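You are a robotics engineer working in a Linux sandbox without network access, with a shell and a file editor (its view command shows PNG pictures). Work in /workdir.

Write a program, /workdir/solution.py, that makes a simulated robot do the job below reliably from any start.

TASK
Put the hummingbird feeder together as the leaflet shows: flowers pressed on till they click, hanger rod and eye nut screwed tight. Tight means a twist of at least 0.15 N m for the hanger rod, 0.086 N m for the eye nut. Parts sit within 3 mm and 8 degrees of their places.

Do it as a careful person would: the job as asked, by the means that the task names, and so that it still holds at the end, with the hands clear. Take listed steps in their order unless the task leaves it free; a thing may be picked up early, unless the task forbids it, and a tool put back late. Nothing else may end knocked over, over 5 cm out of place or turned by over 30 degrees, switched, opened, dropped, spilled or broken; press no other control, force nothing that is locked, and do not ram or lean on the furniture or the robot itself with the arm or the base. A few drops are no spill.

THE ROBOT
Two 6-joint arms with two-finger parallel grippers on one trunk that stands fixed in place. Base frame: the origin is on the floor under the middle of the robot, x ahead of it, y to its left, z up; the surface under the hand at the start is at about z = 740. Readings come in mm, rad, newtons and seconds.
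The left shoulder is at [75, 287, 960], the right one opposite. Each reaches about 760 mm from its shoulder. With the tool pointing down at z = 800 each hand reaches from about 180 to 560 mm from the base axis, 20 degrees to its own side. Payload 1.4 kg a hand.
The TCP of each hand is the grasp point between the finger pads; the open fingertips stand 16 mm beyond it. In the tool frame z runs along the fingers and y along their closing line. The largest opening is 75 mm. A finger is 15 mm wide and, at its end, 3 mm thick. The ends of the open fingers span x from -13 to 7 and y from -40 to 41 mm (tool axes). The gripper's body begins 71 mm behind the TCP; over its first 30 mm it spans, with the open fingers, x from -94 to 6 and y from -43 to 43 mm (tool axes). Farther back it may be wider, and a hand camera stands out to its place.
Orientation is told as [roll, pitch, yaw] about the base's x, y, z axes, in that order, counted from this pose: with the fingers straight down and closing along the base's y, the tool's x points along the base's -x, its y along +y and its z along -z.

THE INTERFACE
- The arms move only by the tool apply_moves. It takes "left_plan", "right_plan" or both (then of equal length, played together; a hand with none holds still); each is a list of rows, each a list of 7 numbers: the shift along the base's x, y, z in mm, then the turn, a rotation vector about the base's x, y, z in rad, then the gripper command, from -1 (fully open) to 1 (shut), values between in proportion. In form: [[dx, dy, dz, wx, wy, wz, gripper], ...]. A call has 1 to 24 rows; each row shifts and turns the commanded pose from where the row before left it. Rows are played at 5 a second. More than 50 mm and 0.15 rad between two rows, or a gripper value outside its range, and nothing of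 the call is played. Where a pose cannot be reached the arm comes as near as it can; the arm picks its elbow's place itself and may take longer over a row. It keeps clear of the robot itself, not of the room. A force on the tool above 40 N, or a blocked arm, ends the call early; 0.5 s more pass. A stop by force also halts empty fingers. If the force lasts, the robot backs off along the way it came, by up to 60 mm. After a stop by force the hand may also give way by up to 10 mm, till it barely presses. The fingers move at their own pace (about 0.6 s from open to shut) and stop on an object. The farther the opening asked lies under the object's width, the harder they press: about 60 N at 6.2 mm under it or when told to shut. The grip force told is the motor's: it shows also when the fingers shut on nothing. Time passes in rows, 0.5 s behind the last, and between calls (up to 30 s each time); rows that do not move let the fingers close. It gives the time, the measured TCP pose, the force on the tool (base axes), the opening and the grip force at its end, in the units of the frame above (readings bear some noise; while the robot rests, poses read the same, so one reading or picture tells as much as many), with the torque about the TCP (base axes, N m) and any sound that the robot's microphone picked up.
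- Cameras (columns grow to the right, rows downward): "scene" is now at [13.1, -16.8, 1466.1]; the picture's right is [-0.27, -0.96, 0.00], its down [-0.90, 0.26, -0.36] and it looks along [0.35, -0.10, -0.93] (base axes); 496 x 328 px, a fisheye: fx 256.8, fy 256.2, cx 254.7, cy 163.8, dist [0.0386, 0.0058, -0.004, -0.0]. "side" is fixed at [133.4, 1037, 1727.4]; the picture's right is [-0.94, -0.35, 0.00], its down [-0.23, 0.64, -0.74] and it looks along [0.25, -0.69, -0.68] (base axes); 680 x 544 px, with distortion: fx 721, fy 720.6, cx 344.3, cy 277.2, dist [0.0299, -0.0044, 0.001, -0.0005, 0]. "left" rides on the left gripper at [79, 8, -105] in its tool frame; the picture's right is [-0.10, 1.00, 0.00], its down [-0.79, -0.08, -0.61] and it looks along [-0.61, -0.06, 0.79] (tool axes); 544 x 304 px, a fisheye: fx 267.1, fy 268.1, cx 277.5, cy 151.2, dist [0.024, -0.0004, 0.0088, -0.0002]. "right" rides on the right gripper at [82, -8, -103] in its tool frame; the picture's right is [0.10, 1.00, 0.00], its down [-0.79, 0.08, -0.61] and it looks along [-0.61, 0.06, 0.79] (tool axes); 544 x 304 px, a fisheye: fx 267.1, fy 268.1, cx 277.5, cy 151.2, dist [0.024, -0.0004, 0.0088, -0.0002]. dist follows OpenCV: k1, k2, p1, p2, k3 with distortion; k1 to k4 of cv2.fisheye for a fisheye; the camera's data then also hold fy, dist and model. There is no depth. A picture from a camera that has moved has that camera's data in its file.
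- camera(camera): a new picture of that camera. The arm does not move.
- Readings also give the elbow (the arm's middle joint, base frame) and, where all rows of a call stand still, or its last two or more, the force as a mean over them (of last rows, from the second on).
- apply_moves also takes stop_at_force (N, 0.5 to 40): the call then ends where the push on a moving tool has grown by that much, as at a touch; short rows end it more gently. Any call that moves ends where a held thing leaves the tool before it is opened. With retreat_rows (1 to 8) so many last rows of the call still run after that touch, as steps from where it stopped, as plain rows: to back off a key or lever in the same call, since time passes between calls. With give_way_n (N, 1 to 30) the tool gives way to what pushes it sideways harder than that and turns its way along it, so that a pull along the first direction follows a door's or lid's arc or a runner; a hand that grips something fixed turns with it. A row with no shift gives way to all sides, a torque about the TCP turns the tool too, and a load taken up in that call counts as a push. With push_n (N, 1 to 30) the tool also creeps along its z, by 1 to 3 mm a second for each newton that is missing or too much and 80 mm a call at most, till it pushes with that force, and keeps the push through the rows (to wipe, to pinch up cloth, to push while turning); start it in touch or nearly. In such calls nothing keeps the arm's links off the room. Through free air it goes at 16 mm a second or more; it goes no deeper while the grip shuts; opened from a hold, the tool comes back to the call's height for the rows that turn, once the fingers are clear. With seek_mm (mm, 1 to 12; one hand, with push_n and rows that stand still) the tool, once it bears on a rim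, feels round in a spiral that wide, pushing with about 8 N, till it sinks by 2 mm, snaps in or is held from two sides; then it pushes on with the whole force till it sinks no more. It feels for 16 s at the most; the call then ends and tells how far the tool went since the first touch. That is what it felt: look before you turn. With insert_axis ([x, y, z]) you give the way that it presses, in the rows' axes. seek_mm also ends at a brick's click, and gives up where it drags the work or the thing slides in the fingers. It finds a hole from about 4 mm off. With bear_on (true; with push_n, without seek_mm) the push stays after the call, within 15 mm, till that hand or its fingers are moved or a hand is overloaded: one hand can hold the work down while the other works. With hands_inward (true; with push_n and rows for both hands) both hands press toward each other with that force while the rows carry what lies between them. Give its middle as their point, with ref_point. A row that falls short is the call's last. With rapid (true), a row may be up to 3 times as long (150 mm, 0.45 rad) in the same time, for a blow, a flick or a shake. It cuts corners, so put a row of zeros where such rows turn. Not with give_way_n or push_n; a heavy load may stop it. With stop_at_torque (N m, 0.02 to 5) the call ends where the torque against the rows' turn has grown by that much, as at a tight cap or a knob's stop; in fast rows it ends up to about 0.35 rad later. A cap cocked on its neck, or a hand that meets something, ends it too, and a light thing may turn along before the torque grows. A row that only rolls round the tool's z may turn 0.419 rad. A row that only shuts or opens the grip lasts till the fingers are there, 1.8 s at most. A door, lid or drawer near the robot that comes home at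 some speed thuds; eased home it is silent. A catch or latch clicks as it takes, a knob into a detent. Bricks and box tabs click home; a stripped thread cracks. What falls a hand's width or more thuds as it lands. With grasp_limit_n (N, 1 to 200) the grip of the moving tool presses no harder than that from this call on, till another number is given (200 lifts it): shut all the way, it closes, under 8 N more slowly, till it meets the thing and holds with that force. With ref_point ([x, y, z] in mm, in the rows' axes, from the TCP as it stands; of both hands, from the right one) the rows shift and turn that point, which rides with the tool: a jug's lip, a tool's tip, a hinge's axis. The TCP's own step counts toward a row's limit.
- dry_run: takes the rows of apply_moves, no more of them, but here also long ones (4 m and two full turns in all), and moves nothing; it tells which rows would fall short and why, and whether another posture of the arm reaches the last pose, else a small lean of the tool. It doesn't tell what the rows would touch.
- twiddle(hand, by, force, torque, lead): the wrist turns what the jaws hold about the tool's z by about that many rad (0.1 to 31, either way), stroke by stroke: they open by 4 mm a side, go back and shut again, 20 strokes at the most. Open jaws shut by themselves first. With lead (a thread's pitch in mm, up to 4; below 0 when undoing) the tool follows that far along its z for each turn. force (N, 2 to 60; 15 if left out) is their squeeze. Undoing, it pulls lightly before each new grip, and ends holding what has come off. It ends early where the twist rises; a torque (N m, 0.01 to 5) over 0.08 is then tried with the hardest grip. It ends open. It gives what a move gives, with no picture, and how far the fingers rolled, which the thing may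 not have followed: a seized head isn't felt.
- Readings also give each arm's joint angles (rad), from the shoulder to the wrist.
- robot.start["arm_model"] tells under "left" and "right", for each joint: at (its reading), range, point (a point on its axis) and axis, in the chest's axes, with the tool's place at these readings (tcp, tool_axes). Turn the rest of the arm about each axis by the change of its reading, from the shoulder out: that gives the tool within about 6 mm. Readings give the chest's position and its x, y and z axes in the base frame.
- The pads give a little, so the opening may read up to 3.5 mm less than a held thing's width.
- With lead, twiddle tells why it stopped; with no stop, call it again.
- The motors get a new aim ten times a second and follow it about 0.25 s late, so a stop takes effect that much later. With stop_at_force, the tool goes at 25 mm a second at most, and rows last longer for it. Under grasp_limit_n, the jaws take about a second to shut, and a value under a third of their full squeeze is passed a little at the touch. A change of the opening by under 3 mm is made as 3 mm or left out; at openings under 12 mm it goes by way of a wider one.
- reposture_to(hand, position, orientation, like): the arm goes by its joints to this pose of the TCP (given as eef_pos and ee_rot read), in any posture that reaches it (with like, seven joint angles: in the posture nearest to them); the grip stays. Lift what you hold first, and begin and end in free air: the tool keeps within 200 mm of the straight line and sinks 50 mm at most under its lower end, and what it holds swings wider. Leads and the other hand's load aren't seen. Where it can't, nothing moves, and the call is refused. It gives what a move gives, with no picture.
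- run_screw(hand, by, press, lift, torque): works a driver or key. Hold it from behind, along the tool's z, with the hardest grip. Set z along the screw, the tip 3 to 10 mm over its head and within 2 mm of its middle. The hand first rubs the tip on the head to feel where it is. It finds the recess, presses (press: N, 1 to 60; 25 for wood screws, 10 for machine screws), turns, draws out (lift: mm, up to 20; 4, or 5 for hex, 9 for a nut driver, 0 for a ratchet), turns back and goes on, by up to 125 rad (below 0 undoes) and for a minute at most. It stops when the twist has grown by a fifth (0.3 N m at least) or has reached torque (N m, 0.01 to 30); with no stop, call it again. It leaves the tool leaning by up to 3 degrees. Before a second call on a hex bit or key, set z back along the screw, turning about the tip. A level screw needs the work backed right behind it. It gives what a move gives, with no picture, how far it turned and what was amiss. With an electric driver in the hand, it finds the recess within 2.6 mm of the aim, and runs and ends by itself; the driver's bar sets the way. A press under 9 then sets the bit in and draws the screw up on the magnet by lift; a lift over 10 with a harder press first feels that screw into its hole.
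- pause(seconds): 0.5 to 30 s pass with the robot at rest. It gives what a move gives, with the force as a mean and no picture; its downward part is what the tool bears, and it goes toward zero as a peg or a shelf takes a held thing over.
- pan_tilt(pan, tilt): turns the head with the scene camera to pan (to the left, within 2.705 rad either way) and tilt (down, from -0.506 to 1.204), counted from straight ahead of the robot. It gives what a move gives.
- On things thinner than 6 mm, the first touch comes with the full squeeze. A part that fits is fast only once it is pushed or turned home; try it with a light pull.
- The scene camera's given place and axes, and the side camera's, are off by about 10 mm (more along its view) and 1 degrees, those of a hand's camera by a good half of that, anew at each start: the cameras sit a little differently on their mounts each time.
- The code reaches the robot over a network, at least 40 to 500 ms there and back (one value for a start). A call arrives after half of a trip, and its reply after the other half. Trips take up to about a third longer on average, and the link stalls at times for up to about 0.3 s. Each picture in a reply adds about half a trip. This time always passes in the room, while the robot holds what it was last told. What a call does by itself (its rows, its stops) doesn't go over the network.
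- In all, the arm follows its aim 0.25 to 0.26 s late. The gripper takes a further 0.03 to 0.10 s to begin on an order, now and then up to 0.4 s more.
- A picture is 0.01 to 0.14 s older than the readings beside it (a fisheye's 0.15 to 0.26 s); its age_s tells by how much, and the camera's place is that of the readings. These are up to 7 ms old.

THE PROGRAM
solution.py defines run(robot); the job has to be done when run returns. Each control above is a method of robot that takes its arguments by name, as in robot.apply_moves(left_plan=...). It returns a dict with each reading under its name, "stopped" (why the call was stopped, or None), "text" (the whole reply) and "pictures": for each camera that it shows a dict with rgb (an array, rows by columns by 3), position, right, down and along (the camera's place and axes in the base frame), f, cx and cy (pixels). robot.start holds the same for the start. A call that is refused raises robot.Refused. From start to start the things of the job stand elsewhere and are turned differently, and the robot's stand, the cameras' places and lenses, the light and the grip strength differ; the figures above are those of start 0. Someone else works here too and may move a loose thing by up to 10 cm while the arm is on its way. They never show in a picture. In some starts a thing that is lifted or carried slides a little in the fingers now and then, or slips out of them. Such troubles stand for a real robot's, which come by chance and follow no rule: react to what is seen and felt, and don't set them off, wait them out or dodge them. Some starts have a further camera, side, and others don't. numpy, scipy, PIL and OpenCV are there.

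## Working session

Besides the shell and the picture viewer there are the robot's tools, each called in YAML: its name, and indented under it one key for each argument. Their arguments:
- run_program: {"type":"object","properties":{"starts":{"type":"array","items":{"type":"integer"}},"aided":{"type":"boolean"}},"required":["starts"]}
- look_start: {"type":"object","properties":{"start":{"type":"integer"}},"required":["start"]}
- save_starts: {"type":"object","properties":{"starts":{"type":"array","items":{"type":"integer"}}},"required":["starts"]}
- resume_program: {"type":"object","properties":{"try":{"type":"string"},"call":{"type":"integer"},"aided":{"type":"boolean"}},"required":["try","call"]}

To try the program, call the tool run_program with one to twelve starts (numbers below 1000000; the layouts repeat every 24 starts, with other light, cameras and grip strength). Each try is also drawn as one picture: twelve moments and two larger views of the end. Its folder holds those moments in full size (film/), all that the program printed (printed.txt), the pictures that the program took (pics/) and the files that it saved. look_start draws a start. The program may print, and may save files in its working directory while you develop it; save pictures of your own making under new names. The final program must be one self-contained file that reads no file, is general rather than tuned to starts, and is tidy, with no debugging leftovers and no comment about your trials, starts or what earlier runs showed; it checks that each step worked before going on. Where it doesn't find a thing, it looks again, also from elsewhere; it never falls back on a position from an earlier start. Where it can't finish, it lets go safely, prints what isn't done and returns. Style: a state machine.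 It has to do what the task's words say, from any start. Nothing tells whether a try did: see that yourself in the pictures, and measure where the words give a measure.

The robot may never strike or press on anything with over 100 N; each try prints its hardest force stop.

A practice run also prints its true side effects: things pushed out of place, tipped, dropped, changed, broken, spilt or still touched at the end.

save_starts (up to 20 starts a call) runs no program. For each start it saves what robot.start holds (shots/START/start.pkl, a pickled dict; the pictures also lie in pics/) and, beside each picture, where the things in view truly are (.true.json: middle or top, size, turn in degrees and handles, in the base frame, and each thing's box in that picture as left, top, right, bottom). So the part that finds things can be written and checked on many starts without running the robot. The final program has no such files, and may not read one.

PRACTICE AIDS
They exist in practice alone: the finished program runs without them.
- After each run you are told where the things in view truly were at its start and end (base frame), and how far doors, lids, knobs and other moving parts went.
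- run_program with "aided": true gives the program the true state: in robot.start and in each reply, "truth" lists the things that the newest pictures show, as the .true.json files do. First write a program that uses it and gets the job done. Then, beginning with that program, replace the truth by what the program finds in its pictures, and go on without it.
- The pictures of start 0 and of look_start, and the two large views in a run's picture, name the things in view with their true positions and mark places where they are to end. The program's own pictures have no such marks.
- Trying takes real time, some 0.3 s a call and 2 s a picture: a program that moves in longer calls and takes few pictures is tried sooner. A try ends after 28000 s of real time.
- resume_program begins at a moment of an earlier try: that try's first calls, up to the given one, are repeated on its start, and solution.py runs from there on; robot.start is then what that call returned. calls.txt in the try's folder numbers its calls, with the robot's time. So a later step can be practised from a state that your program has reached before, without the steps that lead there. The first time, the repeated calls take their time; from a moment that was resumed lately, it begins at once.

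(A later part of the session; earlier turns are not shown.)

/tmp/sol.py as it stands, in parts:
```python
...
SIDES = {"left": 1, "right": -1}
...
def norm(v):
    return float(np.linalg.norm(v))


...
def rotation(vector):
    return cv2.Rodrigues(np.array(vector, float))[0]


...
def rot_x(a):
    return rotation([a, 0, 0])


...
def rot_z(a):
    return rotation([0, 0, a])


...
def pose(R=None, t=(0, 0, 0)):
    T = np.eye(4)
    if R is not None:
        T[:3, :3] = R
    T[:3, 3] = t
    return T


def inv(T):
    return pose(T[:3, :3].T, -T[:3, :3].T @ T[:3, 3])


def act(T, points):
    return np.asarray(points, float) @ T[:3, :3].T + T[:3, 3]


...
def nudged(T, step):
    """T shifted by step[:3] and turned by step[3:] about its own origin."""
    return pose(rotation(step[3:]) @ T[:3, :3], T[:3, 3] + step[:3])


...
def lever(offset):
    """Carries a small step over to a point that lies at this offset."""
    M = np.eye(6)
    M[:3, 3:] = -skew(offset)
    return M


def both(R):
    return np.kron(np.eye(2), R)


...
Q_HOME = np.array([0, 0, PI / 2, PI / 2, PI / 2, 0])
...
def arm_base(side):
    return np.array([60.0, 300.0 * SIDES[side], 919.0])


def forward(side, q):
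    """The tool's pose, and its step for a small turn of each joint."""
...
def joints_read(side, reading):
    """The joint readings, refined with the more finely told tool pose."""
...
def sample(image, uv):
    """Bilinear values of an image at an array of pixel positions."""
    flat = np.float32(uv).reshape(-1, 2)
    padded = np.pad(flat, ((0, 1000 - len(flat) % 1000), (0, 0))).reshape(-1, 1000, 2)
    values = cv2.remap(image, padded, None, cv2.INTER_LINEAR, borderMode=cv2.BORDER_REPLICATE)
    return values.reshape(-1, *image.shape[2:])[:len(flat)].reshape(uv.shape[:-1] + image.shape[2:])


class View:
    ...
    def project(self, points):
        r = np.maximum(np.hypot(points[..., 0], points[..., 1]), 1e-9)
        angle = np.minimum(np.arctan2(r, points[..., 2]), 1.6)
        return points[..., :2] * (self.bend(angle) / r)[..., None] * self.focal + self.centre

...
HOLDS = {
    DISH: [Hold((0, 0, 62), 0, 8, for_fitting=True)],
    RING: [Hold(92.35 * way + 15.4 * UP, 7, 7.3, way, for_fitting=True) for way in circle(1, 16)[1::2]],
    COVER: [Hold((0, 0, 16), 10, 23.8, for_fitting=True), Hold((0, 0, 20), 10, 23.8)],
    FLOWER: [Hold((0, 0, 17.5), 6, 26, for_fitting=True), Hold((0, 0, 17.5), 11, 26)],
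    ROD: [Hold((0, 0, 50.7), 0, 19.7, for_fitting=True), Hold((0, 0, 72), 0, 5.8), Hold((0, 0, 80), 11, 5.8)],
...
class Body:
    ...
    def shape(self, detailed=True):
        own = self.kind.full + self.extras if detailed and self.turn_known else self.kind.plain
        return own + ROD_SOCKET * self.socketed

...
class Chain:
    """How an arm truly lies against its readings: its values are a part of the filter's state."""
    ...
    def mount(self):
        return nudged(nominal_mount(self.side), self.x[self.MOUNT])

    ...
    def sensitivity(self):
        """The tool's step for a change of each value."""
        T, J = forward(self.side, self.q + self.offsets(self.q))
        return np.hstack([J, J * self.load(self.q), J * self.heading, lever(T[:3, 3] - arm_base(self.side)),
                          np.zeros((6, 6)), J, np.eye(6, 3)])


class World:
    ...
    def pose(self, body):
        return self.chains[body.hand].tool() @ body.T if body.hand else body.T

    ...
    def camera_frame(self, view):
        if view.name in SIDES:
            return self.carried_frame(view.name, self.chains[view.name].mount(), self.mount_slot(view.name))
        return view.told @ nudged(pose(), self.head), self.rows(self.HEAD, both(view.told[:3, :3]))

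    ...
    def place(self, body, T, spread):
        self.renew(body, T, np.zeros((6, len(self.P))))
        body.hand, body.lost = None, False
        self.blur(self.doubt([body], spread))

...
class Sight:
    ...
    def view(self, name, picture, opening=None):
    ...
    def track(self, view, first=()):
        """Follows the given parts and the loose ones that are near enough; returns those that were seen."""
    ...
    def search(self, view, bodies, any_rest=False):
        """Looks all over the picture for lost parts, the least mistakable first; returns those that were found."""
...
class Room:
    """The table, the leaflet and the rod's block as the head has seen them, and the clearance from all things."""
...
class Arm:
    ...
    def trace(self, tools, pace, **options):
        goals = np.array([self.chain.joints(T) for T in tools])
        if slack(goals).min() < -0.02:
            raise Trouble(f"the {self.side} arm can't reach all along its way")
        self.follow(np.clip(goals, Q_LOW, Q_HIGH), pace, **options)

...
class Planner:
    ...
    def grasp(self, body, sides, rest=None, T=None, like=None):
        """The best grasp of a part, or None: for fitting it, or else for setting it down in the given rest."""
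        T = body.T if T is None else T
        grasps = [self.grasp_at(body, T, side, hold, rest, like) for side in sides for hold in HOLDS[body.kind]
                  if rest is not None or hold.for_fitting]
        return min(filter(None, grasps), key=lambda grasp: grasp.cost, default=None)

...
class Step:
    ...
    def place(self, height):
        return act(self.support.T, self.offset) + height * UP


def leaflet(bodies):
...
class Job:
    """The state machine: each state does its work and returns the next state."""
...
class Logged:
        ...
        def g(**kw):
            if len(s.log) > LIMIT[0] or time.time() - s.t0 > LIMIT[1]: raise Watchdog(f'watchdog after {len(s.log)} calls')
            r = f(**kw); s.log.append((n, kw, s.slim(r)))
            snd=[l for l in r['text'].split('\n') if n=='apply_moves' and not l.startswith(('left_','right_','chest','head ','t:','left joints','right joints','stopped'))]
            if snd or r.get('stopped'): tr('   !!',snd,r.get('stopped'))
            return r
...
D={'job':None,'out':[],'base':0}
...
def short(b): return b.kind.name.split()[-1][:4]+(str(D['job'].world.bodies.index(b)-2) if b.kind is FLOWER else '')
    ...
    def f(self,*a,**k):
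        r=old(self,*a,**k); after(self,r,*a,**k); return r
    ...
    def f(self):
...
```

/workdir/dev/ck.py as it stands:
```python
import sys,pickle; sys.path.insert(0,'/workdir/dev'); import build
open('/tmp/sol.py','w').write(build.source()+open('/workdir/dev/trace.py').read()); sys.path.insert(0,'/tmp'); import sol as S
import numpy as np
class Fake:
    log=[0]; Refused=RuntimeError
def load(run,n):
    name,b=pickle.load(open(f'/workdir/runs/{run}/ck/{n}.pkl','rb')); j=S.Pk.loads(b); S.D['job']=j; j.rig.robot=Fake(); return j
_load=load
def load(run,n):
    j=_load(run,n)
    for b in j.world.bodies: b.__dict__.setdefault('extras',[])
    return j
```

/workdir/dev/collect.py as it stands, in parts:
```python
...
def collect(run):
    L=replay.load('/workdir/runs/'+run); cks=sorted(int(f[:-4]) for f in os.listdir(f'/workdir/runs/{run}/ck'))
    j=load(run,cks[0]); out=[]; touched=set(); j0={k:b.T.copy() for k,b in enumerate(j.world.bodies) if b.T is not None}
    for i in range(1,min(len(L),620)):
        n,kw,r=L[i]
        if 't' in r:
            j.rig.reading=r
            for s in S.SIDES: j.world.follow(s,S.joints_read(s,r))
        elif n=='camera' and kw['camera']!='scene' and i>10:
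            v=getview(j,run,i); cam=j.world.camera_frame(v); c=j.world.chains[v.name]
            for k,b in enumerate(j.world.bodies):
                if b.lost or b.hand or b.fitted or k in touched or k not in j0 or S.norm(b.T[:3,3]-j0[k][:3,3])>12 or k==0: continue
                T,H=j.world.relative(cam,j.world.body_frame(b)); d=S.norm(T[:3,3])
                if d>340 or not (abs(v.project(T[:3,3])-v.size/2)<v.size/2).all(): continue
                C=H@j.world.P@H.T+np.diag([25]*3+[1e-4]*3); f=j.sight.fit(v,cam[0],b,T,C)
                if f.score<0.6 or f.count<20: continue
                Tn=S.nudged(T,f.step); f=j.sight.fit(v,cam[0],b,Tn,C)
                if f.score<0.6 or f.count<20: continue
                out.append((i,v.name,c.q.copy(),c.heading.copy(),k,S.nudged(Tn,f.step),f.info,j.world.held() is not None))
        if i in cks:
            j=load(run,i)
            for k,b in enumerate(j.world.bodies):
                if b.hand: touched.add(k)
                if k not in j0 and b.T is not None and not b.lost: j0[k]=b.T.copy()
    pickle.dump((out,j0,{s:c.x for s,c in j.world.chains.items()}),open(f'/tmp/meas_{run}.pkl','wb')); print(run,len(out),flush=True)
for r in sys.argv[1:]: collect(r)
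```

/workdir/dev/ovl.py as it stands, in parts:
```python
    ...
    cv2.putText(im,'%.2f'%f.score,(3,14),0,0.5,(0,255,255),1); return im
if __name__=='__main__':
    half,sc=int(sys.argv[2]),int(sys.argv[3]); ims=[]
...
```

```bash
cd /workdir && cat > dev/batch.py <<'EOF'
# batch fit of arm model variants to the collected measurements
import sys; sys.path.insert(0,'/workdir/dev')
from ck import *
from scipy.optimize import least_squares
np.set_printoptions(precision=1,suppress=True,linewidth=200)
C=S.Chain
def links(side,q):
    s=S.SIDES[side]; axes=np.array([[0,0,-s],[0,1,0],[0,1,0],[0,1,0],[s,0,0],[0,0,s]],float); pts=S.JOINT_POINTS+[0,300*s,0]; T=np.eye(4); Ts=[]
    for j in range(6):
        R=S.rotation(axes[j]*(q[j]-S.Q_HOME[j])); jt=S.pose(R,pts[j]-R@pts[j]); pts[j],axes[j]=S.act(T,pts[j]),T[:3,:3]@axes[j]; T=T@jt; Ts.append(T)
    return pts,axes,Ts
def grav(side,q):
    pts,axes,Ts=links(side,q); T=S.forward(side,q)[0]
    ms=[(1,1.4,(pts[1]+pts[2])/2),(2,1.0,(pts[2]+pts[3])/2),(3,0.45,pts[4]),(4,0.4,pts[5]),(5,0.9,S.act(T,[-34,0,-115]))]
    return np.array([sum(axes[j]@np.cross(p-pts[j],[0,0,-9.81*m]) for k,m,p in ms if k>=j) for j in range(6)])/1000
def feats(side,q,kind):
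    pts,axes,Ts=links(side,q); T,J=S.forward(side,q); F=[]; sd=[]
    if 'grav' in kind: F.append(J*grav(side,q)); sd+=[0,0.004,0.006,0.01,0.01,0.01]
    if 'gain' in kind: F.append(J*(q-[0,.8,1.2,1.2,1.57,0])); sd+=[0.015]*6
    if 'quad' in kind: F.append(J*(q-[0,.8,1.2,1.2,1.57,0])**2); sd+=[0.015]*6
    if 'len' in kind:
        for k in range(6): F.append(np.vstack([Ts[k][:3,:3],np.zeros((3,3))])); sd+=[1.5]*3
    if 'axis' in kind:
        for k in range(6): F.append(S.lever(T[:3,3]-pts[k])[:,3:]@Ts[k][:3,:3]); sd+=[0.006]*3
    return (np.hstack(F) if F else np.zeros((6,0))),np.array(sd)
def fit(run,kind,verbose=False):
    M,j0,x0=pickle.load(open(f'/tmp/meas_{run}.pkl','rb')); idx=sorted({m[4] for m in M})
    ch={s:C(s,np.zeros(6),0) for s in S.SIDES}; Fs=[feats(m[1],m[2],kind) for m in M]; sd=Fs[0][1]; ne=len(sd); n=30+ne
    mean={s:np.r_[C.MEAN[:24],x0[s][C.MOUNT]] for s in S.SIDES}; spread=np.r_[C.SPREAD[:24],[0.3]*3,[0.003]*3]
    z={s:np.r_[np.nan_to_num((x0[s][:30]-mean[s])/np.where(spread>0,spread,np.inf)),np.zeros(ne)] for s in S.SIDES}
    P={k:j0[k][:3,3].copy() for k in idx}; off={'left':0,'right':n}; N=2*n+3*len(idx)
    for it in range(6):
        A=[np.eye(2*n,N)]; b=[-np.r_[z['left'],z['right']]]; res=[]
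        for a,k in enumerate(idx):
            r=np.zeros((1,N)); r[0,2*n+3*a+2]=1/0.3; A.append(r); b.append([(j0[k][2,3]-P[k][2])/0.3])
        for m,(F,_) in zip(M,Fs):
            i,s,q,h,k,T,info,held=m; c=ch[s]; c.q=q; c.heading=h; c.x=np.r_[mean[s]+spread*z[s][:30],np.zeros(9)]
            tool=S.nudged(c.tool(),F@(sd*z[s][30:])); cam=tool@c.mount(); p=S.act(cam,T[:3,3])
            Lv=S.lever(p-tool[:3,3])[:3]; H=Lv@c.sensitivity()[:,:30]; H[:,24:30]=S.lever(p-cam[:3,3])[:3]@S.both(tool[:3,:3])
            Cv=np.linalg.inv(info+np.diag([1e-2]*3+[1/0.01**2]*3))[:3,:3]; Cv=cam[:3,:3]@Cv@cam[:3,:3].T+0.6**2*np.eye(3); W=np.linalg.inv(np.linalg.cholesky(Cv))
            r=np.zeros((3,N)); r[:,off[s]:off[s]+n]=np.c_[H*spread,Lv@F*sd]; a=idx.index(k); r[:,2*n+3*a:2*n+3*a+3]=-np.eye(3)
            e=W@(P[k]-p); w=1/np.sqrt(1+e@e/36) if it>1 else 1; A.append(w*W@r); b.append(w*e); res.append((P[k]-p,e@e))
        A=np.vstack(A); b=np.concatenate(b); d=np.linalg.lstsq(A,b,rcond=None)[0]
        for s in S.SIDES: z[s]+=d[off[s]:off[s]+n]
        for a,k in enumerate(idx): P[k]+=d[2*n+3*a:2*n+3*a+3]
    ev=sum(36*np.log1p(c/36) for _,c in res)+sum(z[s]@z[s] for s in z)+np.linalg.slogdet(A.T@A)[1]
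    if verbose:
        for m,(e,c) in zip(M,res):
            if c>14: print('  ',m[0],m[1],np.round(m[2],2).tolist(),m[4],e,'%.0f'%c)
    return ev,len(M),{s:z[s][30:]*sd for s in z},{s:mean[s]+spread*z[s][:30] for s in z},x0
if __name__=='__main__':
    runs=[f'019_start{s}' for s in (4,7,9,10,11,12,13,19)]
    for kind in ('','grav','gain','gain quad','len','axis','grav gain len axis'):
        print(f'{kind:20s}',np.array([fit(r,kind)[0] for r in runs]),flush=True)
    for r in runs[:5]: print(r); fit(r,'',True)
EOF
python dev/batch.py
```

```text
                     [1389.  1047.  1007.5 1131.6  478.5  272.  1021.5 1073.7]
grav                 [1367.8 1044.8 1022.3 1130.7  480.   282.1 1025.9 1063.9]
gain                 [1399.8 1048.  1029.7 1118.4  463.8  285.1 1035.3 1064. ]
gain quad            [1305.6 1053.9 1030.8 1098.6  465.3  289.7 1036.2 1079. ]
len                  [1368.9 1038.8 1015.7 1111.7  443.6  276.3 1025.3 1066.8]
axis                 [1338.6 1045.6 1016.  1137.3  452.   276.6 1023.9 1082.9]
grav gain len axis   [1295.2 1062.  1044.6 1123.1  396.9  296.  1050.7 1088.8]
019_start4
   94 right [0.12, 1.08, 0.98, 1.14, 1.56, 0.07] 2 [  4.2   0.4 -19.8] 1005
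   160 right [0.29, 1.24, 0.65, 1.3, 1.55, 1.66] 3 [  1.7   1.  -22.1] 660
   245 right [0.35, 1.19, 0.83, 0.56, 1.58, -0.03] 4 [ -0.5  -0.4 -18.9] 855
   317 left [0.1, 1.08, 0.54, 1.43, 1.64, 1.4] 8 [-1.3 -3.3 -1.4] 34
   319 left [0.08, 1.16, 0.4, 1.43, 1.64, 1.56] 8 [-3.  -2.8 -3.4] 54
   321 left [0.07, 1.08, 0.59, 1.42, 1.64, 1.73] 8 [-2.8 -1.  -3.3] 27
   324 left [0.09, 1.05, 0.9, 1.12, 1.64, 1.74] 8 [ 1.9  2.3 -0. ] 23
   326 left [0.1, 1.0, 0.99, 1.05, 1.64, 1.74] 8 [3.9 4.7 1. ] 101
   339 left [0.09, 1.01, 0.84, 1.24, 1.63, 1.72] 8 [ 2.9  6.6 -2.1] 119
   342 left [0.27, 1.18, 0.43, 1.43, 1.65, -1.58] 8 [-3.1 -5.5 -1.8] 86
   350 left [0.27, 1.08, 0.91, 1.09, 1.64, -1.75] 8 [2.5 1.7 1.6] 25
   352 left [0.28, 1.05, 0.99, 1.04, 1.64, -1.74] 8 [3.9 3.8 0.8] 67
   516 left [-0.43, 0.48, 1.95, 0.65, 1.66, -0.01] 9 [ -0.6  -1.4 -29.3] 1876
   546 right [-0.43, 0.73, 1.61, 0.84, 1.57, 0.05] 10 [ -0.6   0.3 -26.6] 1580
019_start7
   118 right [0.37, 1.24, 0.64, 1.25, 1.57, -0.31] 2 [ -0.5   0.7 -20.6] 1071
   184 left [0.5, 1.17, 0.84, 0.69, 1.56, -0.03] 6 [ -1.5   1.4 -18.2] 791
   264 right [0.07, 1.17, 0.8, 1.18, 1.58, -0.07] 7 [  3.1   0.6 -17.8] 292
   320 left [-0.1, 1.27, 0.64, 0.55, 1.63, 0.04] 8 [-0.6 -2.3 -1.5] 21
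   342 left [-0.14, 1.0, 1.05, 1.14, 1.57, 0.04] 9 [-2.1 -3.   2.7] 17
   494 left [-0.38, 1.22, 0.64, 1.06, 1.56, -0.04] 9 [  3.9   1.6 -19.9] 883
   546 right [-0.44, 0.55, 1.93, 0.66, 1.59, -0.07] 10 [  1.   -0.4 -26.5] 1501
   575 right [0.69, 1.13, 1.13, 0.03, 1.71, 0.14] 11 [ 7.2  6.5 -2.9] 60
019_start9
   120 right [0.37, 1.1, 0.91, 1.1, 1.59, -0.03] 2 [ -0.2  -0.4 -21.3] 1148
   150 right [0.47, 0.35, 2.22, 0.52, 1.58, 0.08] 3 [ -2.9  -1.4 -26.7] 1104
   298 right [0.09, 1.27, 0.5, 0.92, 1.63, 0.04] 7 [-4.7  2.6 -4.2] 124
   363 left [-0.14, 1.25, 0.6, 0.6, 1.59, 0.11] 8 [  1.1   2.1 -16.7] 680
   530 left [-0.46, 0.88, 1.29, 0.98, 1.57, -0.01] 9 [  1.4   1.6 -22.7] 1044
   558 right [0.06, 0.41, 2.13, 0.56, 1.6, 0.01] 10 [ -0.8  -0.1 -29.3] 1912
019_start10
   61 left [-0.21, 1.07, 1.07, 0.95, 1.56, 0.86] 9 [ 2.4 -5.6  3. ] 27
   94 right [0.55, 0.92, 1.27, 0.98, 1.54, 0.02] 2 [  1.2   0.8 -20.3] 1014
   194 right [0.18, 1.08, 0.94, 1.13, 1.55, -0.01] 4 [ -2.9  -1.1 -26.8] 1080
   259 right [-0.23, 0.97, 1.17, 1.02, 1.55, -0.07] 6 [  1.9   0.5 -24.8] 690
   296 left [-0.14, 1.41, 0.45, 0.33, 1.6, -0.03] 8 [ 8.6  1.5 -5.2] 151
   469 left [-0.63, 0.77, 1.49, 0.86, 1.57, 0.03] 9 [  6.1   4.3 -19.9] 869
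   498 left [0.39, 1.2, 0.8, 0.5, 1.59, -0.01] 10 [ 1.7  0.1 -9.7] 214
   536 left [-0.32, 1.26, 0.51, 1.18, 1.61, 0.24] 11 [-2.2 -0.4 -2.5] 29
019_start11
   62 left [0.54, 1.25, 0.56, 1.38, 1.53, -0.6] 1 [ 1.5  0.4 -2.1] 17
   173 right [0.08, 1.35, 0.36, 1.48, 1.58, -1.93] 3 [ 7.5 -5.  -7.9] 303
   173 right [0.08, 1.35, 0.36, 1.48, 1.58, -1.93] 6 [  0.6  -0.9 -10.4] 114
   176 right [0.09, 1.08, 0.73, 1.39, 1.59, -1.94] 5 [-5.8  2.4 -1.4] 71
```

```bash
cd /workdir && python - <<'EOF'
import re
s=open('dev/batch.py').read()
s=s.replace("idx=sorted({m[4] for m in M})","import os; cks={int(f[:-4]) for f in os.listdir(f'/workdir/runs/{run}/ck')}; tr=open(f'/workdir/runs/{run}/trace.txt').read(); M=[m for m in M if not __import__('re').search(r'\\n *%d (FIT|SET_DOWN)'%m[0],tr)]; idx=sorted({m[4] for m in M})")
s=s.replace("    return (np.hstack(F)","""    for k in range(6):
        if f'L{k}' in kind: F.append(np.vstack([Ts[k][:3,:3],np.zeros((3,3))])); sd+=[3]*3
        if f'A{k}' in kind: F.append(S.lever(T[:3,3]-pts[k])[:,3:]@Ts[k][:3,:3]); sd+=[0.012]*3
        if f'G{k}' in kind: F.append(J[:,k:k+1]*(q[k]-[0,.8,1.2,1.2,1.57,0][k])); sd+=[0.02]
    if 'stop' in kind: F.append(J*max(0,q[3]-1.3)); sd+=[0.1]*6
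    return (np.hstack(F)""")
s=s.replace("('','grav','gain','gain quad','len','axis','grav gain len axis')","('','grav','gain','gain quad','L1 L2','L3 L4','L5','A1 A2','A3','A4','A5','stop')")
s=s.replace("for r in runs[:5]:","for r in runs:")
open('dev/batch.py','w').write(s)
EOF
timeout 550 python dev/batch.py
```

```text
                     [729.2 384.4 348.5 465.5 417.8 153.2 346.  332.8]
grav                 [703.6 389.8 363.1 470.6 419.  162.6 352.4 328. ]
gain                 [738.7 391.7 370.7 460.7 398.  165.8 362.3 331.7]
gain quad            [643.2 400.4 367.8 441.9 402.8 170.  370.1 344.6]
L1 L2                [707.5 386.  358.8 448.8 396.6 157.3 350.6 326.5]
L3 L4                [707.9 388.9 354.9 459.8 407.4 156.5 351.  343.7]
L5                   [733.5 391.3 351.5 465.7 411.4 157.2 355.5 341.3]
A1 A2                [672.9 387.1 360.4 478.7 389.2 160.1 349.2 343.4]
A3                   [722.3 383.7 349.6 463.5 414.  153.5 347.  334.2]
A4                   [728.5 385.4 348.5 464.8 416.8 153.5 346.4 334. ]
A5                   [734.3 391.3 354.6 463.9 421.6 158.3 349.3 336.6]
stop                 [424.3 393.5 348.4 466.4 303.  153.2 346.5 332.8]
019_start4
   317 left [0.1, 1.08, 0.54, 1.43, 1.64, 1.4] 8 [-1.5 -3.5 -1.4] 39
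   319 left [0.08, 1.16, 0.4, 1.43, 1.64, 1.56] 8 [-3.3 -3.1 -3.4] 62
   321 left [0.07, 1.08, 0.59, 1.42, 1.64, 1.73] 8 [-3.1 -1.4 -3.5] 35
   324 left [0.09, 1.05, 0.9, 1.12, 1.64, 1.74] 8 [1.8 2.  0.1] 19
   326 left [0.1, 1.0, 0.99, 1.05, 1.64, 1.74] 8 [3.7 4.4 0.9] 90
   339 left [0.09, 1.01, 0.84, 1.24, 1.63, 1.72] 8 [ 2.6  6.3 -2.3] 104
   342 left [0.27, 1.18, 0.43, 1.43, 1.65, -1.58] 8 [-3.1 -5.6 -1.7] 86
   350 left [0.27, 1.08, 0.91, 1.09, 1.64, -1.75] 8 [2.6 1.6 1.8] 26
   352 left [0.28, 1.05, 0.99, 1.04, 1.64, -1.74] 8 [4.  3.7 0.6] 66
019_start7
   320 left [-0.1, 1.27, 0.64, 0.55, 1.63, 0.04] 8 [-0.6 -2.4 -1.6] 23
   342 left [-0.14, 1.0, 1.05, 1.14, 1.57, 0.04] 9 [-2.  -3.3  2.8] 19
019_start9
   298 right [0.09, 1.27, 0.5, 0.92, 1.63, 0.04] 7 [-4.5  2.6 -4.2] 117
019_start10
   61 left [-0.21, 1.07, 1.07, 0.95, 1.56, 0.86] 9 [ 2.2 -5.5  2.9] 25
   536 left [-0.32, 1.26, 0.51, 1.18, 1.61, 0.24] 11 [-1.8 -0.3 -2.7] 25
019_start11
   62 left [0.54, 1.25, 0.56, 1.38, 1.53, -0.6] 1 [ 1.6  0.4 -2.1] 17
   105 right [0.31, 0.59, 1.93, 0.18, 1.57, 0.05] 6 [-5.3  3.9  3.7] 19
   173 right [0.08, 1.35, 0.36, 1.48, 1.58, -1.93] 3 [ 6.5 -3.4 -7.6] 210
   173 right [0.08, 1.35, 0.36, 1.48, 1.58, -1.93] 6 [  0.3  -0.3 -10.3] 99
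   176 right [0.09, 1.08, 0.73, 1.39, 1.59, -1.94] 5 [-5.3  1.5 -1.2] 51
019_start12
019_start13
019_start19
   293 right [0.22, 1.49, 0.42, 0.13, 1.62, 0.05] 8 [-2.9 -1.  -1.5] 14
```

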